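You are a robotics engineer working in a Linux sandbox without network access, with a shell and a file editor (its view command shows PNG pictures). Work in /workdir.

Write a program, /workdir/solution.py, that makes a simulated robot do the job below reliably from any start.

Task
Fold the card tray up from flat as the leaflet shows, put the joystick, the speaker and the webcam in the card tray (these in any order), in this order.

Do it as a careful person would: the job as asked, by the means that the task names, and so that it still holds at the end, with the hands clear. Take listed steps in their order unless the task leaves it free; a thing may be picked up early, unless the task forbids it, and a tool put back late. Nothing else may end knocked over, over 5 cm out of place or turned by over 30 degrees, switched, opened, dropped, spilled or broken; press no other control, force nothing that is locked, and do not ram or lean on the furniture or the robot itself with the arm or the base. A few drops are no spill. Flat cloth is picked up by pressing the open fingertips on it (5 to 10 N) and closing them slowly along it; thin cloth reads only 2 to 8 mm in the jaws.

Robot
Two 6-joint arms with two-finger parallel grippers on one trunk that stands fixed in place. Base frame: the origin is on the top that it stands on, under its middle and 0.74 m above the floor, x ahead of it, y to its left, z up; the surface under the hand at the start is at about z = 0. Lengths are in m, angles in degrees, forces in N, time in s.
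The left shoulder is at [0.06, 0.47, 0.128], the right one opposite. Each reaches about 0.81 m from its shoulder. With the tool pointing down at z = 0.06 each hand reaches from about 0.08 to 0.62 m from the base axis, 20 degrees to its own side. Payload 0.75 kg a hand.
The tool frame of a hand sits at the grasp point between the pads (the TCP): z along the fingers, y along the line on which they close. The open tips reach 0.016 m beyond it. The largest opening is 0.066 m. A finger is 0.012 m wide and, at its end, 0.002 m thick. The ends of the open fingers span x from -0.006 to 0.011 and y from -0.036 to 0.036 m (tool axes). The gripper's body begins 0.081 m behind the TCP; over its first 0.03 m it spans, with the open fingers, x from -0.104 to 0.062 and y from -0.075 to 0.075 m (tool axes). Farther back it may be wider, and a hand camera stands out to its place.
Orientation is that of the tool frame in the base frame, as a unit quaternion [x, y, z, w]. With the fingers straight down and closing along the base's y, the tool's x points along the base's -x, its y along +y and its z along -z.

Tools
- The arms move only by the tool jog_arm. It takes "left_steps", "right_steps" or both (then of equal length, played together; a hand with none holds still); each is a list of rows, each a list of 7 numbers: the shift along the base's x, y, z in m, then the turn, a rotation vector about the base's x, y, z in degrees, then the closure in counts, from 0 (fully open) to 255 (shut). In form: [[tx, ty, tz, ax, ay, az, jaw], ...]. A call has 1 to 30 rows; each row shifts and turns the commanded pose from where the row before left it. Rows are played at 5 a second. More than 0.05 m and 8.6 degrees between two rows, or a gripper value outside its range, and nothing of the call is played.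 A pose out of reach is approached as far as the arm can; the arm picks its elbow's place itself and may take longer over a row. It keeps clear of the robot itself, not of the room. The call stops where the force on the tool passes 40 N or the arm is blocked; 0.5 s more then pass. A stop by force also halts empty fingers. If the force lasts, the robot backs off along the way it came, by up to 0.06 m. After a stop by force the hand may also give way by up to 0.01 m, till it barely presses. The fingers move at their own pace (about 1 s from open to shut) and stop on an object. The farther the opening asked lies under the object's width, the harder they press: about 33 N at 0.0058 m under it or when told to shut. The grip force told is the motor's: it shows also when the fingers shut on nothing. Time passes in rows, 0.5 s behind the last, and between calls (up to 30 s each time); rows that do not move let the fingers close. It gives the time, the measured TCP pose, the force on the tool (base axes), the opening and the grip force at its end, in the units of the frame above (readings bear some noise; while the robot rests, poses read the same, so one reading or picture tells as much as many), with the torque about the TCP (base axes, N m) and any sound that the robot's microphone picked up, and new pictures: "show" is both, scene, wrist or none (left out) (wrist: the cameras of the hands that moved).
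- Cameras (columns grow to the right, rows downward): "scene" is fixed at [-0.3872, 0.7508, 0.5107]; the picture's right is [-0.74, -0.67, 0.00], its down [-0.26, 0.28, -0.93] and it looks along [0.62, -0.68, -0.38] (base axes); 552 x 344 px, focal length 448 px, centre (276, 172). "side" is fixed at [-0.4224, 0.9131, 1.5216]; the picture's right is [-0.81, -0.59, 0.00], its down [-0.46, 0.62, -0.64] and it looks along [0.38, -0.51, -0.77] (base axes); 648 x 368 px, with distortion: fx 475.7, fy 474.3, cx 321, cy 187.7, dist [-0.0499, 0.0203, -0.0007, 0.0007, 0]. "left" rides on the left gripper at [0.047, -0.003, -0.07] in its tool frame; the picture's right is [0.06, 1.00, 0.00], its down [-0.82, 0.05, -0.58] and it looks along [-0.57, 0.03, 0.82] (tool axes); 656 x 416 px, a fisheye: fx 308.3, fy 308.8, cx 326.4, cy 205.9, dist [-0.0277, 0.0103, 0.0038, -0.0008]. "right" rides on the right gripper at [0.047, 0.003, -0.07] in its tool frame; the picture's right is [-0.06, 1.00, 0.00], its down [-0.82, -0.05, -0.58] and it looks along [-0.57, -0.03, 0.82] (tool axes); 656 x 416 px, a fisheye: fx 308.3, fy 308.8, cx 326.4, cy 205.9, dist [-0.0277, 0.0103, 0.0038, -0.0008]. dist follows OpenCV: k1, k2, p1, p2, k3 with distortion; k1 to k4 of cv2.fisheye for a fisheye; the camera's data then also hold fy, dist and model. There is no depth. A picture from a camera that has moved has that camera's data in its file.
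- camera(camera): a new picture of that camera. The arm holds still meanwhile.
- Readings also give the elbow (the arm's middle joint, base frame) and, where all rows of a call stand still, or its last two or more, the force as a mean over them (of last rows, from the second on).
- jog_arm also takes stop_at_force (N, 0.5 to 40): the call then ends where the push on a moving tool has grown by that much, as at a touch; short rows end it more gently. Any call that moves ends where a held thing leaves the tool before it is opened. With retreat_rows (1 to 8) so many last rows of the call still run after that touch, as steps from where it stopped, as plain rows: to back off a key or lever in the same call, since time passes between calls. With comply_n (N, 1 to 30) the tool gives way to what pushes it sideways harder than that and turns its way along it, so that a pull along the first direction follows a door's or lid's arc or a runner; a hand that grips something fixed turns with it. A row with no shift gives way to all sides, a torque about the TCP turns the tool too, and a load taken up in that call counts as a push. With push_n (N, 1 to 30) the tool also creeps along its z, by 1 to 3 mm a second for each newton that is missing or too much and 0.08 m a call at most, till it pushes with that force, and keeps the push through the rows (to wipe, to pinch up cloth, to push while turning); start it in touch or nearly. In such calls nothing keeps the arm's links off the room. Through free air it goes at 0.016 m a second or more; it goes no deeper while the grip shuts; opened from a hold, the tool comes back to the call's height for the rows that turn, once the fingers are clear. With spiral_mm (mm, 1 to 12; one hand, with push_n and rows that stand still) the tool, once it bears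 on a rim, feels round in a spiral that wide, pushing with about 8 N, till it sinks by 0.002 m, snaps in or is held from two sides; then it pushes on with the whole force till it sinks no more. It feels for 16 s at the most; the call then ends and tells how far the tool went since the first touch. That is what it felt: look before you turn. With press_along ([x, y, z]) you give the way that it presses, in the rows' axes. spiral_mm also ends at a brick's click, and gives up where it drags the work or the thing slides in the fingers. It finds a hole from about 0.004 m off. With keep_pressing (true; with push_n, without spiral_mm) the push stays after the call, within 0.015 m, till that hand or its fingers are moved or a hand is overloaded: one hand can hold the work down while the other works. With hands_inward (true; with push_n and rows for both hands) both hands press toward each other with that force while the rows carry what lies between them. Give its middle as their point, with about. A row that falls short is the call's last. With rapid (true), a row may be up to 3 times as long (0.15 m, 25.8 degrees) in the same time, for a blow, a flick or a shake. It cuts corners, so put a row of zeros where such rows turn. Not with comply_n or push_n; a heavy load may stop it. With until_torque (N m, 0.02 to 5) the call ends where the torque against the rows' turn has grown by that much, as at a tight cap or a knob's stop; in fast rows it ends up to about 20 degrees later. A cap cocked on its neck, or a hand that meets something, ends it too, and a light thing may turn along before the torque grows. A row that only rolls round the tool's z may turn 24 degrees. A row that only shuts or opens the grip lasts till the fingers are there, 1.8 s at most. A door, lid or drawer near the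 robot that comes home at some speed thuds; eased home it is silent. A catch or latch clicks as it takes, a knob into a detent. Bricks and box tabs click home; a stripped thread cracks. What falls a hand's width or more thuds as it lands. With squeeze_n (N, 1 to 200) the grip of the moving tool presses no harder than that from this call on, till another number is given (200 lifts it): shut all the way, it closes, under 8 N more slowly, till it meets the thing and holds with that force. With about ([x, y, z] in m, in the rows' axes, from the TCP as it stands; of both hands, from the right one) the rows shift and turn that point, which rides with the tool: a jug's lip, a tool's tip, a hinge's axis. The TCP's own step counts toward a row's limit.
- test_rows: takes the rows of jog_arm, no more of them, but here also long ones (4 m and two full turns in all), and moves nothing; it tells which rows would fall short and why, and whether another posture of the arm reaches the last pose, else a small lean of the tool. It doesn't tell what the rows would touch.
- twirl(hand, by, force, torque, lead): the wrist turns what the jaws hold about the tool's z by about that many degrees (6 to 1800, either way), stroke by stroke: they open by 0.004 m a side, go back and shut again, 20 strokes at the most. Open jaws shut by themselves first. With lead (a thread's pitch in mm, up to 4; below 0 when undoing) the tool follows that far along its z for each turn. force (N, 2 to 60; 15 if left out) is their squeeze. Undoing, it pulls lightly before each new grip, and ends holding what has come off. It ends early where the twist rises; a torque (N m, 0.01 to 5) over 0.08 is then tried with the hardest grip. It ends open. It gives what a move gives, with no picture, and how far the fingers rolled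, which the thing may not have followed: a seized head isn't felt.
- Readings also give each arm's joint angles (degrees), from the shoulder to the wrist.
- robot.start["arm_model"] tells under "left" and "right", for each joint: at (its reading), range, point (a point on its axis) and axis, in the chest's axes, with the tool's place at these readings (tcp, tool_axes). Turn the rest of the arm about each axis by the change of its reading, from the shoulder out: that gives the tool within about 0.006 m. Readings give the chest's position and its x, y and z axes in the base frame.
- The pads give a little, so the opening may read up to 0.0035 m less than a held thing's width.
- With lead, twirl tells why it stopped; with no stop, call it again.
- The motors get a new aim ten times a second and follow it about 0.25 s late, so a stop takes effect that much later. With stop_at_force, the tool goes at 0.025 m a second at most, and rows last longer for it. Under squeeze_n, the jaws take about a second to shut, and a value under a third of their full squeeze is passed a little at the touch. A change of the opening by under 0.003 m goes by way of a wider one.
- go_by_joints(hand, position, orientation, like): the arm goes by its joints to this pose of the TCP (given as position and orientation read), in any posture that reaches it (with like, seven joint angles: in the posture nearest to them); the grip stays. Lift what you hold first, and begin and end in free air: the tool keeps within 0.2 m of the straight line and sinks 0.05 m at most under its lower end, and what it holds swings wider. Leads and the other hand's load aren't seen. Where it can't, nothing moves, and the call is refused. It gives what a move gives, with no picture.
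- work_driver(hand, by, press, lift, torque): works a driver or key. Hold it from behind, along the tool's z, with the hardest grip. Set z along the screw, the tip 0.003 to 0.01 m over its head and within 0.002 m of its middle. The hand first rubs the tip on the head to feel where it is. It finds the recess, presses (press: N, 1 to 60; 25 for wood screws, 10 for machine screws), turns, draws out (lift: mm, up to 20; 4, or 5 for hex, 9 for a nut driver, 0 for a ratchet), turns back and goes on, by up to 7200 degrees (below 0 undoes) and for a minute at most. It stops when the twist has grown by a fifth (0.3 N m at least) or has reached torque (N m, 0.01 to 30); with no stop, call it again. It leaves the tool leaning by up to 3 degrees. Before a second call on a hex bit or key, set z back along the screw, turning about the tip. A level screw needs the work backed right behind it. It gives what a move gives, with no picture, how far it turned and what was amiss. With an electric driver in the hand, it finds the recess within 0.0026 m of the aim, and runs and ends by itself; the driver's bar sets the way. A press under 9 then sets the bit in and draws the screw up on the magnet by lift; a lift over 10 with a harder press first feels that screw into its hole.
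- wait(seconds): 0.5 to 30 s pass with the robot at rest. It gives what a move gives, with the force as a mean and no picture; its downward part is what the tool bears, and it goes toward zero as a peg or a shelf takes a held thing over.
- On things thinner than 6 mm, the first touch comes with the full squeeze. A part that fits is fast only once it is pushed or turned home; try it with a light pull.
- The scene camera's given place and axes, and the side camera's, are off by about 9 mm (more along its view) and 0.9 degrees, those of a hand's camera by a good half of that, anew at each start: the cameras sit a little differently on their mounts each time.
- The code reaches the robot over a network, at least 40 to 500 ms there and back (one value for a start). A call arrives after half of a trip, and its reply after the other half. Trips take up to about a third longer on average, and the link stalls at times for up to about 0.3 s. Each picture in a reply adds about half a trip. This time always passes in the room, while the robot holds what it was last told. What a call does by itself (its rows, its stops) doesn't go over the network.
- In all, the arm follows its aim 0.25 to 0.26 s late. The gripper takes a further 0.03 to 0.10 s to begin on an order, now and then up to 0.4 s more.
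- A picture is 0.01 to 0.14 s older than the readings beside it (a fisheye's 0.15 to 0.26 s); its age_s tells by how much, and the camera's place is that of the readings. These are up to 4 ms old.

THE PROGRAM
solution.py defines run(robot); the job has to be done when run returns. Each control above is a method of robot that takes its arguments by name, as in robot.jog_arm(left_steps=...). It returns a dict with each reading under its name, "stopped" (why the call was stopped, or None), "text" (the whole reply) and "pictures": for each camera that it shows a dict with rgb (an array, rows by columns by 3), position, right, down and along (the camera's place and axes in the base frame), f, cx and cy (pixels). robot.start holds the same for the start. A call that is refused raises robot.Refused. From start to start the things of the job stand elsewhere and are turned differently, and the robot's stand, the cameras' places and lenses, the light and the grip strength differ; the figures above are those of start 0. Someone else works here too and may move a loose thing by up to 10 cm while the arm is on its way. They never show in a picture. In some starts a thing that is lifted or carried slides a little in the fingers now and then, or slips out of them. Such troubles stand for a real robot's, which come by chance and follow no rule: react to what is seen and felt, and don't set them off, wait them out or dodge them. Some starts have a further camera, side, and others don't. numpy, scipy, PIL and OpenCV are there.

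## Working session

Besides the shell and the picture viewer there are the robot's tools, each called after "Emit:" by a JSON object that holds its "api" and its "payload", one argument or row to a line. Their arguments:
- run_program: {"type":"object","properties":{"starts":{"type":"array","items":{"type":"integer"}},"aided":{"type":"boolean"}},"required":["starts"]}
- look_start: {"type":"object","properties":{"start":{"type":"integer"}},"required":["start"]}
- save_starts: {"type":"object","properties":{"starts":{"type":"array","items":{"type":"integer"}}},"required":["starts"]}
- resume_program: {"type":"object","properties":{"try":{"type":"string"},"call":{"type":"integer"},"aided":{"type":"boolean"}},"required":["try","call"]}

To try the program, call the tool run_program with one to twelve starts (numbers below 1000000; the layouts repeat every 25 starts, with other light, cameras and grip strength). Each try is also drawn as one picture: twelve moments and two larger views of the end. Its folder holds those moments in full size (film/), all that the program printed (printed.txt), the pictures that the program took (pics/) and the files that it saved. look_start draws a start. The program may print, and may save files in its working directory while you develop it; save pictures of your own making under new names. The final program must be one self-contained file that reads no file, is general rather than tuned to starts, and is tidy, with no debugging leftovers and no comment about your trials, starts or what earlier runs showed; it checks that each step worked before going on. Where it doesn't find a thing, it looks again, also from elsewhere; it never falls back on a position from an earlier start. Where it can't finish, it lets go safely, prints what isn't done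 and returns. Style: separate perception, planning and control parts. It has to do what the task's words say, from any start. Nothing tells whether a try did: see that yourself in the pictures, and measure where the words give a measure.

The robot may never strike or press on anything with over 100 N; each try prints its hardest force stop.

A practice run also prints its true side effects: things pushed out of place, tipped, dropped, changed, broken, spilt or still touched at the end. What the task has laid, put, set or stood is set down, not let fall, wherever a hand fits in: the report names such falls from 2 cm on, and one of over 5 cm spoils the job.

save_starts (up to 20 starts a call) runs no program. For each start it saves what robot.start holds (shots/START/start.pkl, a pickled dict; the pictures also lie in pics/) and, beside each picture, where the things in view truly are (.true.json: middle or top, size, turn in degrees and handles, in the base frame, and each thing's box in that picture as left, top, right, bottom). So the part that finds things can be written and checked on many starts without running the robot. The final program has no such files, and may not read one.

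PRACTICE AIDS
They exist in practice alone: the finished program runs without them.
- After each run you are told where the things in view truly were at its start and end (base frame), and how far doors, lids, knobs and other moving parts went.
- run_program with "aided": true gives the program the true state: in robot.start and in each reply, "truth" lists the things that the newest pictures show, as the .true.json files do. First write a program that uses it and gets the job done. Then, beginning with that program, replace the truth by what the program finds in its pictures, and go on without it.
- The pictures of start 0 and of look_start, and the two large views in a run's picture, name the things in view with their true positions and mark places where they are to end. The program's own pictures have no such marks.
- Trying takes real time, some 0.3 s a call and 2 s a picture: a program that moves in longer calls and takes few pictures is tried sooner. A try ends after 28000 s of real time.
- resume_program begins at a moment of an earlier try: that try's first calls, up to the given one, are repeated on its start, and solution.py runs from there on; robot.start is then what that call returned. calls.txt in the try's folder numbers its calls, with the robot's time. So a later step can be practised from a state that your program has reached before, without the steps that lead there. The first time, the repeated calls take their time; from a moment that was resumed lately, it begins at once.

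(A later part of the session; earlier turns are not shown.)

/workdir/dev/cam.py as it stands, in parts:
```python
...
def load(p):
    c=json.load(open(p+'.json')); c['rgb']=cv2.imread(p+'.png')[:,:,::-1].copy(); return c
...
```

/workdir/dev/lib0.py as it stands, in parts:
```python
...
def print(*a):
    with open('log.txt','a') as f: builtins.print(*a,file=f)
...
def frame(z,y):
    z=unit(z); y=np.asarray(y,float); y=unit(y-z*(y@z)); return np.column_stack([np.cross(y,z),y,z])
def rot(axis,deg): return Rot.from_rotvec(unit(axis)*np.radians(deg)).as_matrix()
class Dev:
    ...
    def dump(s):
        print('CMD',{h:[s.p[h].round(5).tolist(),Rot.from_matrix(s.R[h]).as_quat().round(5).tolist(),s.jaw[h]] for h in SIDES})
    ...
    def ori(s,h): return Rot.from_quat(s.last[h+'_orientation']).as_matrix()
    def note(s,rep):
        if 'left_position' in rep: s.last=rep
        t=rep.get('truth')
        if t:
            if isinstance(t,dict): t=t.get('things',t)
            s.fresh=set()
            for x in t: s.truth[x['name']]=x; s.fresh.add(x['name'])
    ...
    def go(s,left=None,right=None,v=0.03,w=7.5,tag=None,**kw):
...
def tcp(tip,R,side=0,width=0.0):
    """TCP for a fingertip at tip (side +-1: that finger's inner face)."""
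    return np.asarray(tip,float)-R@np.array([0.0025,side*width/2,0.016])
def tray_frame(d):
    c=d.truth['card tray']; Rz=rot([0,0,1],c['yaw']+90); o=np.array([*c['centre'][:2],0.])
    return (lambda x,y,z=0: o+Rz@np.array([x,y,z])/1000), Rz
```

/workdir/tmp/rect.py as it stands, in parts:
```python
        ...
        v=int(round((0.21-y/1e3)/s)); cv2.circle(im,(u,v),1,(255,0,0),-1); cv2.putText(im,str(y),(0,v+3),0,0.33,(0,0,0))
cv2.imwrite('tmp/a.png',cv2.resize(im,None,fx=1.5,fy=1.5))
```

```bash
cd /workdir; R=$(ls -d runs/* | tail -1); cut -c1-130 $R/log.txt
```

```text
down out [68.8  1.6] in [134.3   6. ] w 0.0657 0.0 Fz 33.2 front 0.0 0
close out [70.9  2.2] in [117.6   5.2] w 0.0469 11.8 Fz 29.9 front 0.3 0
rot3 out [71.5  3.5] in [116.2   4.4] w 0.0448 14.3 Fz 27.3 front 2.6 0
   TRAY [0.189, 0.064, 0.001] -86.0 0 {'front': 1.1}
down out [78.2  1.7] in [143.8   6.1] w 0.0658 0.1 Fz 25.8 front 1.1 0
close out [78.3  2. ] in [135.2   5.6] w 0.0571 0.3 Fz 24.7 front 1.1 0
rot3 out [78.4  3.6] in [128.9   4.7] w 0.0506 4.3 Fz 22.4 front 3.4 0
rot5 out [78.1  5.2] in [128.5   4.3] w 0.0505 3.4 Fz 21.9 front 5.9 0
rot7 out [78.5  6.6] in [128.8   4.1] w 0.0505 4.1 Fz 22.7 front 7.9 0
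rot9 out [78.3  8.4] in [128.6   3.9] w 0.0506 3.6 Fz 20.0 front 10.2 0
rot11 out [78.7 10.1] in [128.5   3.9] w 0.0503 3.0 Fz 19.5 front 12.4 0
rot13 out [79.1 11.6] in [128.5   3.6] w 0.0502 3.3 Fz 18.3 front 14.6 0
rot15 out [79.5 13.3] in [128.7   3.6] w 0.0502 3.2 Fz 17.4 front 16.7 0
rot17 out [79.8 14.8] in [128.5   3.2] w 0.0501 3.1 Fz 17.7 front 19.0 0
rot19 out [93. 13.] in [128.2   3.3] w 0.0366 0.1 Fz 12.0 front 3.3 0
   TRAY [0.188, 0.063, 0.001] -86.0 0 {'front': 3.3}
down out [78.4  1.7] in [144.1   6.3] w 0.066 0.1 Fz -0.2 front 3.3 0
close out [82.1  2. ] in [134.1   5.6] w 0.0522 0.0 Fz 0.7 front 3.8 0
rot3 out [88.5  5.2] in [124.   6.] w 0.0355 10.5 Fz 4.3 front 7.8 0
   TRAY [0.203, 0.061, 0.001] -86.0 0 {'front': 4.7, 'Rfrontear': 1.1}
CMD {'left': [[0.11069, 0.07514, 0.04846], [0.68197, 0.73133, 0.00638, 0.00595], 0], 'right': [[0.3651, -0.4042, 0.2698], [0.001, 
```

```bash
cd /workdir
cat > dev/e4.py <<'E'
import pickle
def run(robot):
    d=Dev(robot); T,Rz=tray_frame(d); rng=np.random.default_rng(1); L=[]
    def rec(h):
        L.append(dict(h=h,p=d.p[h].copy(),R=d.R[h].copy(),rep={k:v for k,v in d.last.items() if k not in('pictures','text')},pic=d.last.get('pictures',{}).get(h)))
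    d.go(left=([0.15,0.35,0.24],frame([0,0,-1],[1,0,0])),right=([0.15,-0.3,0.24],frame([0,0,-1],[-1,0,0])))
    for h,sg in (('left',1),('right',-1)):
        for i in range(26):
            y=rng.uniform(0.02,0.25) if sg>0 else rng.uniform(-0.2,0.0)
            R=rot([1,0,0],-sg*rng.uniform(-10,35))@rot([0,1,0],rng.uniform(-25,25))@rot([0,0,1],rng.uniform(-50,50))@frame([0,0,-1],[sg,0,0])
            p=np.array([rng.uniform(0.13,0.19),y,rng.uniform(0.07,0.15)])
            d.go(**{h:(p,R)},show='wrist'); rec(h)
            d.go(**{h:(p+rng.normal(size=3)*0.008,rot(rng.normal(size=3),3)@R,None,2)}); rec(h)
        d.go(**{h:([0.15,sg*0.3,0.24],frame([0,0,-1],[sg,0,0]))})
    pickle.dump((robot.start['arm_model'],robot.start['truth'],L),open('id.pkl','wb'))
E
cat dev/lib0.py dev/e4.py > solution.py
```

```text
(no output)
```

Emit:
{"api": "run_program", "payload": {
  "starts": [12,5],
  "aided": true
}}

```text
start 12: the program ran to its end; ended at 197 s after 107 calls; force stops 0; side effects: none; picture: runs/010_start12/film.png
truly, at the start (base frame, m): card tray middle [0.182, 0.06, 0.001], turned -87.0 degrees; joystick middle [0.115, -0.256, 0.02], turned -65.0 degrees; card tray inside top [0.186, 0.06, 0.002], turned -87.0 degrees; speaker middle [0.173, -0.229, 0.014], turned -65.0 degrees; webcam middle [0.234, -0.2, 0.018], turned -65.0 degrees; purple plug middle [0.536, 0.501, 0.007], turned 90.0 degrees; purple plug middle [0.536, 0.559, 0.007], turned 90.0 degrees; purple lead middle [0.648, 0.53, 0.003]; kit parts tray middle [0.169, -0.231, 0.006], turned -65.0 degrees; white plug middle [0.536, 0.733, 0.007], turned 90.0 degrees; folding leaflet middle [0.422, 0.121, 0.133], turned -92.0 degrees; yellow lead middle [0.648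, 0.646, 0.003]; wiring chart middle [0.286, 0.82, 0.133], turned 90.0 degrees; card tray left back ear middle [0.263, 0.187, 0.001], turned to 0.0 degrees (shut 90.0, open 0.0); card tray left inner wall middle [0.172, 0.23, 0.001], turned to 0.0 degrees (shut 90.0, open 0.0); white plug middle [0.536, 0.791, 0.007], turned 90.0 degrees
truly, at the end (base frame, m): card tray middle [0.182, 0.06, 0.001], turned -87.0 degrees; joystick middle [0.115, -0.256, 0.02], turned -65.0 degrees; card tray inside top [0.186, 0.06, 0.002], turned -87.0 degrees; speaker middle [0.173, -0.229, 0.014], turned -65.0 degrees; webcam middle [0.234, -0.2, 0.018], turned -65.0 degrees; kit parts tray middle [0.169, -0.231, 0.006], turned -65.0 degrees; card tray left inner wall middle [0.172, 0.23, 0.001], turned to 0.0 degrees (shut 90.0, open 0.0); card tray left wall top middle [0.174, 0.205, 0.001], turned to 0.0 degrees (shut 90.0, open 0.0); card tray left outer wall middle [0.175, 0.179, 0.001], turned to 0.0 degrees (shut 90.0, open 0.0); card tray left front ear middle [0.087, 0.177, 0.001], turned to 0.0 degrees (shut 90.0, open 0.0); card tray left back ear middle [0.263, 0.187, 0.001], turned to 0.0 degrees (shut 90.0, open 0.0); card tray right inner wall middle [0.191, -0.111, 0.001], turned to 0.0 degrees (shut 90.0, open 0.0); card tray right wall top middle [0.19, -0.085, 0.001], turned to 0.0 degrees (shut 90.0, open 0.0); card tray right front ear middle [0.101, -0.067, 0.001], turned to 0.0 degrees (shut 90.0, open 0.0); card tray right outer wall middle [0.188, -0.059, 0.001], turned to 0.0 degrees (shut 90.0, open 0.0); card tray front wall middle [0.092, 0.055, 0.001], turned to 0.0 degrees (shut 90.0, open 0.0)
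truly, parts that move: card tray left back ear turns from 90 (shut) to 0 (open) degrees: 0 at the start, 0 to 0 on the way, 0 at the end; card tray left inner wall turns from 90 (shut) to 0 (open) degrees: 0 at the start, 0 to 0 on the way, 0 at the end; card tray left wall top turns from 90 (shut) to 0 (open) degrees: 0 at the start, 0 to 0 on the way, 0 at the end; card tray left outer wall turns from 90 (shut) to 0 (open) degrees: 0 at the start, 0 to 0 on the way, 0 at the end; card tray left front ear turns from 90 (shut) to 0 (open) degrees: 0 at the start, 0 to 0 on the way, 0 at the end; card tray right inner wall turns from 90 (shut) to 0 (open) degrees: 0 at the start, 0 to 0 on the way, 0 at the end; card tray right wall top turns from 90 (shut) to 0 (open) degrees: 0 at the start, 0 to 0 on the way, 0 at the end; card tray right front ear turns from 90 (shut) to 0 (open) degrees: 0 at the start, 0 to 0 on the way, 0 at the end

start 5: the program ran to its end; ended at 164 s after 107 calls; force stops 0; side effects: none; picture: runs/010_start5/film.png
truly, at the start (base frame, m): card tray middle [0.165, 0.062, 0.001], turned -90.0 degrees; joystick middle [0.184, -0.221, 0.02], turned 136.0 degrees; card tray inside top [0.169, 0.062, 0.002], turned -90.0 degrees; speaker middle [0.139, -0.267, 0.014], turned 136.0 degrees; webcam middle [0.092, -0.316, 0.018], turned 136.0 degrees; card tray right back ear middle [0.253, -0.06, 0.001], turned to 0.0 degrees (shut 90.0, open 0.0); folding leaflet middle [0.425, 0.086, 0.133], turned -97.0 degrees; card tray back wall middle [0.255, 0.062, 0.001], turned to 0.0 degrees (shut 90.0, open 0.0); card tray right outer wall middle [0.165, -0.057, 0.001], turned to 0.0 degrees (shut 90.0, open 0.0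); card tray right wall top middle [0.165, -0.083, 0.001], turned to 0.0 degrees (shut 90.0, open 0.0); card tray right inner wall middle [0.165, -0.109, 0.001], turned to 0.0 degrees (shut 90.0, open 0.0); card tray left back ear middle [0.253, 0.184, 0.001], turned to 0.0 degrees (shut 90.0, open 0.0); card tray right front ear middle [0.077, -0.06, 0.001], turned to 0.0 degrees (shut 90.0, open 0.0); card tray front wall middle [0.075, 0.062, 0.001], turned to 0.0 degrees (shut 90.0, open 0.0); card tray left outer wall middle [0.165, 0.181, 0.001], turned to 0.0 degrees (shut 90.0, open 0.0); card tray left wall top middle [0.165, 0.207, 0.001], turned to 0.0 degrees (shut 90.0, open 0.0)
truly, at the end (base frame, m): card tray middle [0.165, 0.062, 0.001], turned -90.0 degrees; joystick middle [0.184, -0.221, 0.02], turned 136.0 degrees; card tray inside top [0.169, 0.062, 0.002], turned -90.0 degrees; speaker middle [0.139, -0.267, 0.014], turned 136.0 degrees; webcam middle [0.092, -0.316, 0.018], turned 136.0 degrees; kit parts tray middle [0.142, -0.264, 0.006], turned 136.0 degrees; card tray left inner wall middle [0.165, 0.233, 0.001], turned to 0.0 degrees (shut 90.0, open 0.0); card tray left wall top middle [0.165, 0.207, 0.001], turned to 0.0 degrees (shut 90.0, open 0.0); card tray left outer wall middle [0.165, 0.181, 0.001], turned to 0.0 degrees (shut 90.0, open 0.0); card tray left front ear middle [0.077, 0.184, 0.001], turned to 0.0 degrees (shut 90.0, open 0.0); card tray left back ear middle [0.253, 0.184, 0.001], turned to 0.0 degrees (shut 90.0, open 0.0); card tray right inner wall middle [0.165, -0.109, 0.001], turned to 0.0 degrees (shut 90.0, open 0.0); card tray right wall top middle [0.165, -0.083, 0.001], turned to 0.0 degrees (shut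 90.0, open 0.0); card tray right outer wall middle [0.165, -0.057, 0.001], turned to 0.0 degrees (shut 90.0, open 0.0); card tray right front ear middle [0.077, -0.06, 0.001], turned to 0.0 degrees (shut 90.0, open 0.0); card tray front wall middle [0.075, 0.062, 0.001], turned to 0.0 degrees (shut 90.0, open 0.0)
truly, parts that move: card tray right back ear turns from 90 (shut) to 0 (open) degrees: 0 at the start, 0 to 0 on the way, 0 at the end; card tray back wall turns from 90 (shut) to 0 (open) degrees: 0 at the start, 0 to 0 on the way, 0 at the end; card tray right outer wall turns from 90 (shut) to 0 (open) degrees: 0 at the start, 0 to 0 on the way, 0 at the end; card tray right wall top turns from 90 (shut) to 0 (open) degrees: 0 at the start, 0 to 0 on the way, 0 at the end; card tray right inner wall turns from 90 (shut) to 0 (open) degrees: 0 at the start, 0 to 0 on the way, 0 at the end; card tray left back ear turns from 90 (shut) to 0 (open) degrees: 0 at the start, 0 to 0 on the way, 0 at the end; card tray right front ear turns from 90 (shut) to 0 (open) degrees: 0 at the start, 0 to 0 on the way, 0 at the end; card tray front wall turns from 90 (shut) to 0 (open) degrees: 0 at the start, 0 to 0 on the way, 0 at the end
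```

```bash
cd /workdir; cat > dev/kin.py <<'E'
import numpy as np
from scipy.spatial.transform import Rotation as Rot
def Rx(a): c,s=np.cos(a),np.sin(a); return np.array([[1,0,0],[0,c,-s],[0,s,c]])
def Ry(a): c,s=np.cos(a),np.sin(a); return np.array([[c,0,s],[0,1,0],[-s,0,c]])
def Rz(a): c,s=np.cos(a),np.sin(a); return np.array([[c,-s,0],[s,c,0],[0,0,1]])
TOOL=np.array([[0,0,1],[0,1,0],[-1,0,0.]])
def q_of(h,deg):
    q=np.radians(np.array(deg)[[0,1,3,4,5,6]]); 
    if h=='left': q[[0,3,5]]*=-1
    return q
def fk(h,q,frames=False):
    s=np.array([0.06,0.47 if h=='left' else -0.47,0.128])
    R1=Rz(q[0]); R2=R1@Ry(q[1]); e=s+R2@[0.06,0,0.3]; R3=R2@Ry(q[2]-np.pi/2); w=e+R3@[0.3,0,0]
    R4=R3@Rx(q[3]); R5=R4@Ry(q[4]); R6=R5@Rx(q[5]); p=w+R6@[0.2,0,0]
    if frames:
        ax=[R1[:,2],R1[:,1],R1[:,1],R3[:,0],R4[:,1],R5[:,0]]; pt=[s,s,e,w,w,w]
        return p,R6@TOOL,np.array([np.r_[np.cross(a,p-o),a] for a,o in zip(ax,pt)]).T
    return p,R6@TOOL
def ik(h,p,R,q):
    q=q.copy()
    for i in range(30):
        p1,R1,J=fk(h,q,True); e=np.r_[p-p1,Rot.from_matrix(R@R1.T).as_rotvec()]
        q+=np.linalg.solve(J.T@J+1e-7*np.eye(6),J.T@e)
    return q
E
cat > tmp/id.py <<'E'
import sys,pickle; sys.path.insert(0,'dev')
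from kin import *
np.set_printoptions(precision=2,suppress=True,linewidth=200)
for run in ('010_start12','010_start5'):
  am,tr,L=pickle.load(open(f'runs/{run}/id.pkl','rb'))
  for h in ('left','right'):
    E=[];D=[];TAU=[];S=[];prev=None
    for l in L:
        if l['h']!=h: continue
        r=l['rep']; q=q_of(h,r[h+'_joint angles']); p,R,J=fk(h,q,True)
        pm=np.array(r[h+'_position']); Rm=Rot.from_quat(r[h+'_orientation']).as_matrix()
        E.append(np.r_[(pm-p)*1e3,Rot.from_matrix(Rm@R.T).as_rotvec(degrees=True)])
        qm=ik(h,pm,Rm,q); qc=ik(h,l['p'],l['R'],q)
        D.append(np.degrees(qc-qm)); TAU.append(J.T@np.r_[r[h+'_ft_force'],r[h+'_ft_torque']])
        S.append(np.degrees(qm-prev) if prev is not None else np.zeros(6)); prev=qm
    E,D,TAU,S=map(np.array,(E,D,TAU,S))
    print(run,h,'fk err',E.mean(0),E.std(0))
    for j in range(6):
        m=abs(S[:,j])>0.3; m[::2]=False
        pos=D[m&(S[:,j]>0),j]; neg=D[m&(S[:,j]<0),j]
        big=abs(S[:,j])>5
        k=np.polyfit(np.radians(D[:,j]),TAU[:,j],1)
        print('  j',j,'small: pos %.2f±%.2f neg %.2f±%.2f'%(pos.mean(),pos.std(),neg.mean(),neg.std()),' big %.2f±%.2f'%((D[big,j]*np.sign(S[big,j])).mean(),(D[big,j]*np.sign(S[big,j])).std()),'kp',k)
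E
python3 tmp/id.py
```

```text
010_start12 left fk err [-0.14  0.34  0.31 -0.06 -0.01  0.04] [0.21 0.24 0.26 0.06 0.06 0.07]
  j 0 small: pos 0.06±0.44 neg -0.23±0.52  big 0.10±0.43 kp [-16.55   0.18]
  j 1 small: pos 0.44±0.28 neg -0.16±0.36  big 0.43±0.55 kp [10.96  0.11]
  j 2 small: pos 0.05±0.46 neg -1.12±0.21  big 0.75±0.74 kp [-146.82   -1.31]
  j 3 small: pos -0.06±1.06 neg 0.17±0.50  big 0.16±0.90 kp [-2.38 -0.05]
  j 4 small: pos 0.06±0.54 neg -0.36±0.57  big 0.19±0.53 kp [52.9   0.12]
  j 5 small: pos -0.10±0.78 neg -0.10±1.06  big -0.25±0.80 kp [0.31 0.  ]
010_start12 right fk err [-0.1  -0.45  0.35  0.04  0.01 -0.05] [0.24 0.21 0.28 0.06 0.07 0.06]
  j 0 small: pos 0.56±0.22 neg -0.12±0.43  big 0.09±0.49 kp [-20.75   0.04]
  j 1 small: pos 0.68±0.52 neg -0.73±0.39  big 0.27±0.53 kp [-4.8   0.24]
  j 2 small: pos -0.07±0.44 neg -1.20±0.35  big 0.48±0.78 kp [-162.47   -1.59]
  j 3 small: pos -0.08±0.72 neg -0.22±0.62  big 0.01±0.77 kp [-0.71  0.02]
  j 4 small: pos -0.04±0.54 neg -0.12±0.39  big 0.25±0.51 kp [42.89  0.08]
  j 5 small: pos 0.59±0.85 neg 0.27±0.47  big 0.04±0.84 kp [-0.47  0.01]
010_start5 left fk err [-0.08  0.44  0.26 -0.03  0.01  0.07] [0.25 0.21 0.27 0.06 0.05 0.05]
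  j 0 small: pos -0.63±0.48 neg -0.85±0.37  big 0.01±0.79 kp [-20.61  -0.1 ]
  j 1 small: pos 1.41±0.31 neg 0.18±0.76  big 0.65±1.01 kp [0.9  0.05]
  j 2 small: pos 1.00±0.78 neg -0.55±0.52  big 0.83±0.78 kp [-83.28   0.38]
  j 3 small: pos 2.52±1.73 neg 1.56±0.83  big 1.26±2.87 kp [ 2.65 -0.14]
  j 4 small: pos -1.29±1.26 neg -2.40±1.20  big -0.19±2.13 kp [25.41  0.79]
  j 5 small: pos -1.05±0.63 neg -2.70±2.02  big 1.04±2.88 kp [-0.88 -0.03]
010_start5 right fk err [-0.06 -0.4   0.29  0.04 -0.   -0.04] [0.24 0.22 0.29 0.08 0.06 0.05]
  j 0 small: pos 0.30±0.19 neg -0.18±0.30  big 0.10±0.29 kp [-21.32  -0.03]
  j 1 small: pos 0.48±0.33 neg -0.95±0.34  big 0.41±0.42 kp [-6.2   0.22]
  j 2 small: pos 0.02±0.34 neg -1.09±0.16  big 0.45±0.58 kp [-184.22   -1.54]
  j 3 small: pos 0.03±0.57 neg -0.20±0.61  big 0.06±0.68 kp [6.06 0.03]
  j 4 small: pos 0.03±0.35 neg -0.05±0.37  big 0.27±0.36 kp [44.56 -0.01]
  j 5 small: pos 0.44±0.66 neg -0.18±0.37  big 0.30±0.63 kp [-3.43  0.02]
```

```bash
cd /workdir; cat > tmp/id2.py <<'E'
import sys,pickle; sys.path.insert(0,'dev')
from kin import *
np.set_printoptions(precision=2,suppress=True,linewidth=200,floatmode='fixed',sign=' ')
for run,h in (('010_start12','left'),('010_start5','left')):
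    am,tr,L=pickle.load(open(f'runs/{run}/id.pkl','rb')); prev=None
    for l in [l for l in L if l['h']==h][:(20 if run[-1]=='2' else 14)]:
        r=l['rep']; q=q_of(h,r[h+'_joint angles']); p,R,J=fk(h,q,True)
        pm=np.array(r[h+'_position']); Rm=Rot.from_quat(r[h+'_orientation']).as_matrix()
        qm=ik(h,pm,Rm,q); qc=ik(h,l['p'],l['R'],q)
        print(''.join('+' if x>0.15 else '-' if x<-.15 else '0' for x in (np.degrees(qm-prev) if prev is not None else np.zeros(6))),np.degrees(qc-qm),J.T@np.r_[r[h+'_ft_force'],r[h+'_ft_torque']],r['stopped'] or '', [k for k in r if 'left' in k and k not in L[0]['rep']]); prev=qm
    print()
E
python3 tmp/id2.py
```

```text
000000 [-0.10  0.83  0.30 -0.04 -1.47 -0.18] [ 0.36 -0.48 -0.46  0.11  0.09 -0.01]  []
-00++- [ 0.22  0.30 -0.48 -1.42 -1.00  1.15] [ 0.89  0.94  1.76 -0.06  0.71 -0.01]  []
++--++ [ 0.14  0.56 -1.03  0.23  0.46 -0.12] [ 0.11  0.60  2.37 -0.13  1.06 -0.05]  []
0+--+- [-0.21  0.40 -0.81 -0.16  0.14 -0.36] [ 0.13  0.16  2.08  0.09  1.06  0.12]  []
+-+-++ [-0.35 -0.19  0.13  0.91  0.02 -1.10] [-0.11 -0.27 -1.70 -0.36 -0.93 -0.05]  []
+-+-++ [-0.63  0.02  0.42  0.77 -0.82 -1.22] [-0.14 -0.29 -1.83 -0.50 -1.00 -0.05]  []
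-+-++- [-0.56  0.68 -1.46  1.23  0.28 -0.55] [ 0.23  0.68  2.59  0.07  1.49 -0.02]  []
0++--+ [-0.21 -0.25  0.28  0.51 -0.70 -0.42] [ 0.18 -1.01 -2.03  0.02 -0.91 -0.01]  []
+-+--- [ 0.59 -0.55 -0.09 -0.66  0.06 -0.00] [-0.02  0.30 -2.29 -0.13 -1.39  0.15]  []
00+-++ [ 0.39 -0.04 -0.02 -0.27  0.20  0.50] [-0.03 -0.13 -1.61 -0.23 -0.97 -0.06]  []
++-++- [ 0.18  0.90 -1.51  0.08  0.60 -0.19] [-0.44  0.82  2.68 -0.14  1.48  0.09]  []
0-+--- [ 0.39 -0.52 -0.28 -0.36  0.13 -0.15] [-0.08 -0.41 -2.78 -0.07 -1.72  0.10]  []
+-+--+ [-0.24 -0.55  0.60  0.89 -0.75 -0.32] [-0.16 -0.26 -2.20 -0.41 -1.32 -0.06]  []
-0+0++ [-0.91 -0.16  0.46  1.24 -0.78 -0.70] [ 0.43 -0.47 -2.06 -0.03 -1.05 -0.06]  []
-+--+- [-0.35  0.78 -0.70  0.64 -0.52 -0.89] [-0.51  0.70  2.61  0.24  1.10  0.10]  []
+-+0-- [-0.11 -0.38  0.27  0.71 -0.72 -0.93] [ 0.02  0.10 -1.76 -0.17 -1.09  0.04]  []
-+-+-- [-0.07  0.58 -1.34 -0.21  0.28  0.05] [ 0.69  0.73  2.77  0.21  1.59  0.04]  []
++--++ [ 0.45  0.44 -1.35 -0.44  0.74  0.64] [-0.33  0.70  2.82 -0.12  1.50 -0.04]  []
--++++ [-1.51  1.10  0.17  1.49 -0.76 -1.78] [ 0.12 -0.38 -1.84  0.13 -1.02 -0.10]  []
+-+--+ [-0.28  0.50  0.43  0.90 -1.02 -1.18] [-0.28 -0.23 -2.04 -0.02 -1.05 -0.04]  []

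000000 [-1.04  2.22  0.23  4.38 -0.69 -5.42] [ 0.14 -1.15 -1.23  0.19 -0.19  0.03]  []
-00++- [-0.75  1.65 -0.61  2.32 -0.37 -3.45] [ 0.35  0.71  0.98  0.03  0.29  0.06]  []
++--++ [-0.73  1.47 -0.25  3.83 -1.69 -3.91] [-0.70  0.56  2.40 -0.38  1.12 -0.08]  []
++--+- [-1.27  1.39 -0.11  3.22 -1.75 -4.45] [ 0.72  0.27  2.00  0.36  1.01  0.16]  []
+-+-++ [-1.23 -0.16  1.89  1.55 -3.48 -1.64] [-0.19 -0.40 -1.94 -0.48 -1.01 -0.05]  []
+-+-++ [-1.54 -0.05  1.86  1.18 -3.85 -1.43] [ 0.01 -0.24 -1.90 -0.48 -1.10 -0.08]  []
-+-++- [-1.02  0.12  0.81  1.78 -3.12 -1.01] [ 0.53  0.37  2.63  0.15  1.64 -0.13]  []
0++--+ [-0.58 -0.75  1.92  1.44 -3.65 -1.08] [-0.45 -0.68 -2.19 -0.26 -1.19 -0.04]  []
+-+--- [-0.36 -0.03  0.34  1.27 -1.74 -1.65] [ 0.55 -0.36 -2.96 -0.10 -1.63  0.15]  []
00+0++ [-0.46  0.47  0.12  1.38 -1.12 -0.86] [-0.03 -0.26 -1.87 -0.43 -1.08 -0.09]  []
0+-++- [-0.46  1.21 -0.90  1.63 -0.56 -1.18] [ 0.14  0.39  2.28  0.21  1.42  0.11]  []
0-+--- [-0.24 -0.21  0.22  1.25 -1.20 -1.30] [ 0.35  0.17 -2.57  0.17 -1.86  0.11]  []
+-+--+ [-0.21 -0.74  2.26  0.54 -3.80 -0.06] [-0.25 -0.21 -1.82 -0.35 -1.13 -0.05]  []
-0+0++ [-1.24 -0.27  2.03  0.97 -3.63 -0.74] [ 0.33 -0.34 -1.25 -0.05 -0.63 -0.13]  []
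```

```bash
cd /workdir; cat > tmp/id3.py <<'E'
import sys,pickle; sys.path.insert(0,'dev')
from kin import *
from scipy.optimize import least_squares
np.set_printoptions(precision=2,suppress=True,linewidth=200,floatmode='fixed',sign=' ')
for run in ('010_start12','010_start5'):
  for h in ('left','right'):
    am,tr,L=pickle.load(open(f'runs/{run}/id.pkl','rb')); L=[l for l in L if l['h']==h]
    Q=[];Js=[];E=[];Rs=[]
    for l in L:
        r=l['rep']; q=q_of(h,r[h+'_joint angles']); p,R,J=fk(h,q,True)
        pm=np.array(r[h+'_position']); Rm=Rot.from_quat(r[h+'_orientation']).as_matrix()
        qm=ik(h,pm,Rm,q); Q.append(qm); Js.append(J); Rs.append(Rm); E.append(ik(h,l['p'],l['R'],q)-qm)
    Q=np.array(Q); S=np.degrees(np.diff(Q,axis=0,prepend=Q[:1]))
    A=[];b=[];idx=[]
    for i in range(1,len(L),2):
        Ji=np.linalg.inv(Js[i]); M=np.c_[Ji[:,:3]*1e-3*57.3,Ji[:,3:]@Rs[i]]
        for j in range(6):
            if abs(S[i,j])>0.3:
                row=np.zeros(14); row[:6]=M[j]; row[6+j]=np.sign(S[i,j])
                if j in (1,2): row[11+j]=1
                A.append(row); b.append(np.degrees(E[i][j])); idx.append(j)
    A,b,idx=map(np.array,(A,b,idx))
    x=least_squares(lambda x:np.r_[A@x-b,0.02*x],np.zeros(14),loss='soft_l1',f_scale=0.1).x; res=A@x-b
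    print(run,h,'off mm/deg',x[:6],'delta',x[6:12],'sag',x[12:],'res',np.array([res[idx==j].std() for j in range(6)]))
E
python3 tmp/id3.py; python3 -c "
import pickle
for s in range(25):
    st=pickle.load(open(f'shots/{s}/start.pkl','rb')); print(s,st['left_orientation'],st['left_ft_force'],st['left_joint angles'])" | head -9
```

```text
010_start12 left off mm/deg [ 1.13  0.36 -6.63  0.06  1.15 -0.20] delta [ 0.33  0.32  0.47  0.29  0.12  0.29] sag [-0.89 -0.48] res [ 0.20  0.33  0.22  0.21  0.25  0.30]
010_start12 right off mm/deg [-1.03 -0.85 -5.48  0.10  1.01  0.21] delta [ 0.35  0.75  0.55  0.18  0.14  0.17] sag [-0.69 -0.79] res [ 0.19  0.36  0.25  0.24  0.20  0.32]
010_start5 left off mm/deg [  1.24  -1.46 -12.68  -1.48   0.77  -0.29] delta [ 0.28  0.40  0.42  0.19  0.13  0.32] sag [-0.72 -0.52] res [ 0.18  0.29  0.18  0.23  0.18  0.23]
010_start5 right off mm/deg [ 0.07 -1.17 -4.38  0.07  0.79  0.19] delta [ 0.25  0.67  0.58  0.23  0.11  0.34] sag [-0.73 -0.67] res [ 0.13  0.23  0.19  0.27  0.24  0.25]
0 [0.0, 1.0, -0.001, -0.01] [0.1, -0.3, -0.7] [-0.3, -3.9, 0.0, 93.7, 0.1, 91.4, -0.3]
1 [0.0, 1.0, 0.001, -0.01] [0.0, 0.0, -0.2] [0.3, -3.8, 0.0, 92.9, -0.1, 92.2, 0.3]
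2 [0.0, 1.0, 0.001, -0.011] [-0.1, 0.8, -0.9] [0.3, -3.7, 0.0, 99.4, 0.0, 85.5, 0.3]
3 [-0.001, 1.0, 0.0, -0.01] [0.1, 0.7, 0.5] [-0.3, -3.3, 0.0, 86.4, 0.0, 98.1, -0.3]
4 [0.003, 1.0, 0.009, -0.007] [-0.3, -0.4, 0.4] [55.6, 35.5, 0.0, 42.1, 0.0, 103.8, 55.2]
5 [0.004, 1.0, 0.01, -0.005] [0.5, -0.4, 0.1] [64.9, 50.1, 0.0, 14.9, 0.1, 116.3, 64.4]
6 [0.0, 1.0, 0.0, -0.01] [0.6, 0.6, 0.9] [-0.3, -3.8, 0.0, 99.4, 0.0, 85.5, -0.4]
7 [0.004, 1.0, 0.011, -0.006] [0.3, -0.1, -0.6] [63.6, 35.1, 0.0, 42.8, 0.1, 103.5, 63.0]
8 [0.004, 1.0, 0.01, -0.005] [0.5, -0.1, -0.6] [64.5, 43.0, 0.0, 28.4, 0.1, 109.9, 64.0]
```

```bash
cd /workdir
tail -1 runs/009_start12/log.txt; tail -2 runs/009_start12/calls.txt; cat > dev/e5.py <<E
CMD=$(tail -1 runs/009_start12/log.txt | cut -c5-)
E
cat >> dev/e5.py <<'E'
def run(robot):
    d=Dev(robot,CMD); T,Rz=tray_frame(d)
    def R(a): return Rz@rot([0,1,0],a)@frame([0,-0.2,-1],[1,0,0])
    def P(x,z,a): return (tcp(T(x+6,50,z+3),R(a),-1,.066),R(a),0)
    RR=Rz@frame([0,np.sin(.7),-np.cos(.7)],[-1,0,0])
    def rep(tag):
        Rm=d.ori('left'); w=d.last['left_grip_width']
        tip=d.pos('left')+Rm@np.array([0.0025,-w/2,0.016])
        print(tag,'t',d.last['time'],'tip',((tip-T(0,0))@Rz*1e3).round(1),d.last['left_ft_force'],'front',d.truth['card tray front wall']['now'],d.truth['card tray']['tilt'],d.truth['card tray']['yaw'],d.last['stopped'])
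    d.go(left=P(-125,60,-20),right=([0.17,-0.25,0.2],RR,0),squeeze_n=200)
    d.go(right=(tcp(T(28,-65,40),RR),RR),tag='above')
    d.go(right=(tcp(T(28,-65,-8),RR),RR),v=0.008,tag='hold',show='both')
    d.go(left=P(-125,-1,-20),v=0.01); rep('down')
    d.go(left=P(-100,0,-20),v=0.004,show='wrist'); rep('in')
    for x,z,a in ((-90,12,-15),(-80,22,-10),(-62,28,0),(-50,28,0),(-38,24,0),(-33,14,0),(-30,5,0)):
        way=[P(-100,12,-10),P(x,z,a)] if x<-70 else [P(-80,28,0),P(min(x,-50),28,0),P(x,z,a)]
        d.go(left=way,v=0.006,show='wrist'); rep('push')
        d.go(left=[P(min(x,-50),max(z,12) if x<-70 else 28,a),P(-110,10,-15)],v=0.008); rep('  free')
        d.note(robot.wait(seconds=5)); rep('  +5s')
    d.note(robot.wait(seconds=30)); rep('  +30s')
    d.note(robot.wait(seconds=30)); rep('  +30s')
    d.dump()
E
cat dev/lib0.py dev/e5.py > solution.py
```

```text
CMD {'left': [[0.11069, 0.07514, 0.04846], [0.68197, 0.73133, 0.00638, 0.00595], 0], 'right': [[0.3651, -0.4042, 0.2698], [0.001, 0.99995, -0.003, -0.009], 0]}
26 39.0 s jog_arm
27 41.0 s jog_arm
```

Emit:
{"api": "resume_program", "payload": {
  "try": "009_start12",
  "call": 27,
  "aided": true
}}

```text
start 12: the program ran to its end; ended at 198 s after 28 calls; force stops 2, the hardest at 56 N; side effects: kit tray is still touched; picture: runs/011_start12/film.png
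truly, at the start (base frame, m): card tray middle [0.182, 0.06, 0.001], turned -87.0 degrees; joystick middle [0.115, -0.256, 0.02], turned -65.0 degrees; card tray inside top [0.186, 0.06, 0.002], turned -87.0 degrees; speaker middle [0.173, -0.229, 0.014], turned -65.0 degrees; webcam middle [0.234, -0.2, 0.018], turned -65.0 degrees; purple plug middle [0.536, 0.501, 0.007], turned 90.0 degrees; purple plug middle [0.536, 0.559, 0.007], turned 90.0 degrees; purple lead middle [0.648, 0.53, 0.003]; kit parts tray middle [0.169, -0.231, 0.006], turned -65.0 degrees; white plug middle [0.536, 0.733, 0.007], turned 90.0 degrees; folding leaflet middle [0.422, 0.121, 0.133], turned -92.0 degrees; yellow lead middle [0.648, 0.646, 0.003]; wiring chart middle [0.286, 0.82, 0.133], turned 90.0 degrees; card tray left back ear middle [0.263, 0.187, 0.001], turned to 0.0 degrees (shut 90.0, open 0.0); card tray left inner wall middle [0.172, 0.23, 0.001], turned to 0.0 degrees (shut 90.0, open 0.0); white plug middle [0.536, 0.791, 0.007], turned 90.0 degrees
truly, at the end (base frame, m): card tray middle [0.19, 0.066, 0.001], turned -87.0 degrees; joystick middle [0.115, -0.257, 0.02], turned -65.0 degrees; card tray inside top [0.194, 0.066, 0.002], turned -87.0 degrees; speaker middle [0.174, -0.23, 0.014], turned -65.0 degrees; webcam middle [0.235, -0.202, 0.018], turned -65.0 degrees; card tray front wall middle [0.1, 0.061, 0.001], turned to 0.2 degrees (shut 90.0, open 0.0); card tray right outer wall middle [0.197, -0.053, 0.001], turned to 0.1 degrees (shut 90.0, open 0.0); card tray right wall top middle [0.198, -0.079, 0.001], turned to -0.0 degrees (shut 90.0, open 0.0); card tray right back ear middle [0.285, -0.051, 0.001], turned to 0.2 degrees (shut 90.0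, open 0.0); card tray left front ear middle [0.094, 0.183, 0.001], turned to 0.5 degrees (shut 90.0, open 0.0); card tray back wall middle [0.279, 0.071, 0.001], turned to 0.2 degrees (shut 90.0, open 0.0); card tray right inner wall middle [0.2, -0.104, 0.001], turned to 0.0 degrees (shut 90.0, open 0.0); card tray right front ear middle [0.109, -0.062, 0.001], turned to 0.3 degrees (shut 90.0, open 0.0); card tray left outer wall middle [0.182, 0.185, 0.001], turned to 0.3 degrees (shut 90.0, open 0.0); card tray left wall top middle [0.181, 0.211, 0.001], turned to -0.0 degrees (shut 90.0, open 0.0); card tray left inner wall middle [0.179, 0.236, 0.001], turned to -0.0 degrees (shut 90.0, open 0.0)
truly, parts that move: card tray left back ear turns from 90 (shut) to 0 (open) degrees: 0 at the start, 0 to 0.3 on the way, 0.3 at the end; card tray left inner wall turns from 90 (shut) to 0 (open) degrees: 0 at the start, 0 to 0 on the way, -0 at the end; card tray left wall top turns from 90 (shut) to 0 (open) degrees: 0 at the start, 0 to 0 on the way, -0 at the end; card tray left outer wall turns from 90 (shut) to 0 (open) degrees: 0 at the start, 0 to 0.4 on the way, 0.3 at the end; card tray left front ear turns from 90 (shut) to 0 (open) degrees: 0 at the start, 0 to 1.5 on the way, 0.5 at the end; card tray front wall turns from 90 (shut) to 0 (open) degrees: 0 at the start, -0.2 to 9.1 on the way, 0.2 at the end; card tray back wall turns from 90 (shut) to 0 (open) degrees: 0 at the start, 0 to 0.2 on the way, 0.2 at the end; card tray right inner wall turns from 90 (shut) to 0 (open) degrees: 0 at the start, 0 to 0 on the way, 0 at the end
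```

```bash
cd /workdir; R=$(ls -d runs/* | tail -1); echo $R; cut -c1-150 $R/log.txt
```

```text
runs/011_start12
above      t=46.7 r pos [ 0.2226 -0.0225  0.0506] err [ 0.5 -8.2 -3.2] [-0.4  1.1 -0. ] F [-2.6, -6.4, 2.2] w 0.066 0.0 
hold       t=48.8 r pos [ 0.226  -0.0108  0.0233] err [ 3.9  3.5 17.5] [ 2.4  0.8 -0.4] F [-2.1, -9.1, 19.0] w 0.066 0.1 
down t 51.4 tip [-134.2   43.9    7.4] [-0.2, -0.9, 3.2] front 0.2 0 -87.0 None
in t 53.6 tip [-121.9   42.3    5.6] [-3.7, -1.6, 1.2] front 0.2 0 -87.0 None
push t 55.3 tip [-95.7  46.8  11.5] [1.2, 0.3, -2.7] front 0.2 0 -87.0 None
  free t 57.1 tip [-115.5   47.6   12.2] [1.8, 3.8, -0.1] front 0.2 0 -87.0 None
  +5s t 62.9 tip [-116.3   46.9   12.5] [0.1, 3.0, -0.1] front 0.2 0 -87.0 None
push t 65.1 tip [-91.1  48.   18.5] [-1.4, -0.6, -4.7] front 0.2 0 -87.0 None
  free t 67.3 tip [-117.6   44.7   14.9] [0.6, 2.6, 2.0] front 0.2 0 -87.0 None
  +5s t 73.1 tip [-117.8   44.9   14.6] [1.7, 1.2, 1.3] front 0.2 0 -87.0 None
push t 76.1 tip [-75.6  48.5  26.4] [-1.9, 3.0, -2.4] front 0.2 0 -87.0 None
  free t 78.6 tip [-117.3   43.8   15.7] [1.4, 0.6, 1.6] front 0.2 0 -87.0 None
  +5s t 84.4 tip [-117.    44.5   14.6] [1.2, 0.9, 1.7] front 0.2 0 -87.0 None
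push t 87.8 tip [-63.4  48.5  28.9] [-2.5, 4.2, 0.4] front 0.2 0 -87.0 None
  free t 90.8 tip [-117.    43.2   16.1] [0.8, -0.6, 2.5] front 0.2 0 -87.0 None
  +5s t 96.6 tip [-117.    44.4   15.5] [0.9, -0.2, 2.7] front 0.2 0 -87.0 None
push t 100.4 tip [-51.6  48.2  25.8] [-3.3, 5.8, 0.4] front 0.2 0 -87.0 None
  free t 103.6 tip [-116.6   47.    13. ] [1.8, 5.6, 1.8] front 0.2 0 -87.0 None
  +5s t 109.4 tip [-116.7   46.    13. ] [0.6, 5.2, 1.5] front 0.2 0 -87.0 None
push t 113.5 tip [-46.   47.6  17.8] [-2.8, 4.7, 1.3] front 0.2 0 -87.0 None
  free t 116.8 tip [-118.    44.8   14.6] [0.9, 0.8, 1.0] front 0.2 0 -87.0 None
  +5s t 122.7 tip [-118.1   45.3   14.2] [0.4, 1.2, 1.4] front 0.2 0 -87.0 None
push t 127.1 tip [-43.3  45.7   9.7] [-1.5, -0.1, 2.1] front 0.2 0 -87.0 None
  free t 130.7 tip [-117.2   44.3   15.4] [1.3, 2.3, 2.2] front 0.2 0 -87.0 None
  +5s t 136.4 tip [-117.2   44.5   15. ] [1.3, 1.8, 1.4] front 0.2 0 -87.0 None
  +30s t 167.2 tip [-117.9   45.2   13.8] [1.2, 0.2, 1.2] front 0.2 0 -87.0 None
  +30s t 198.0 tip [-118.1   45.3   13.3] [0.2, 0.9, 0.1] front 0.2 0 -87.0 None
CMD {'left': [[0.10934, 0.10224, 0.03717], [0.68228, 0.7128, 0.02837, 0.16003], 0], 'right': [[0.22205, -0.01426, 0.00585], [0.68701, -0.64065, -0.250
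```

```bash
cd /workdir; cat > tmp/col.py <<'E'
import cv2,numpy as np
out=[]
for s in (0,3,5,7,8,11,12,14,16,19,20,24):
    for c in ('scene','left' if s in (5,7,8,11,14,16,20,24) else 'side'):
        im=cv2.imread(f'shots/{s}/pics/000_{c}.png'); f=cv2.GaussianBlur(im.astype(np.float32),(0,0),0.8)
        y=1-(2*f[...,0]+8)/(f[...,1]+f[...,2]+8); h=(f[...,1]+4)/(f[...,2]+4)
        v=np.dstack([np.clip((h-0.6)/0.4,0,1)*0+np.clip(y,0,1)]*3)
        v=cv2.applyColorMap((np.clip(y,0,1)*255).astype(np.uint8),cv2.COLORMAP_TURBO)
        out.append(cv2.resize(v,(328,208),interpolation=cv2.INTER_AREA))
im=np.vstack([np.hstack(out[k:k+6]) for k in range(0,24,6)])
bar=cv2.applyColorMap(np.tile((np.linspace(0,255,im.shape[1])).astype(np.uint8),(20,1)),cv2.COLORMAP_TURBO)
for t in range(10): cv2.putText(bar,str(t/10),(int(t/10*im.shape[1]),15),0,0.5,(255,255,255))
cv2.imwrite('tmp/a.png',np.vstack([im,bar]))
E
python3 tmp/col.py
```

```text
(no output)
```

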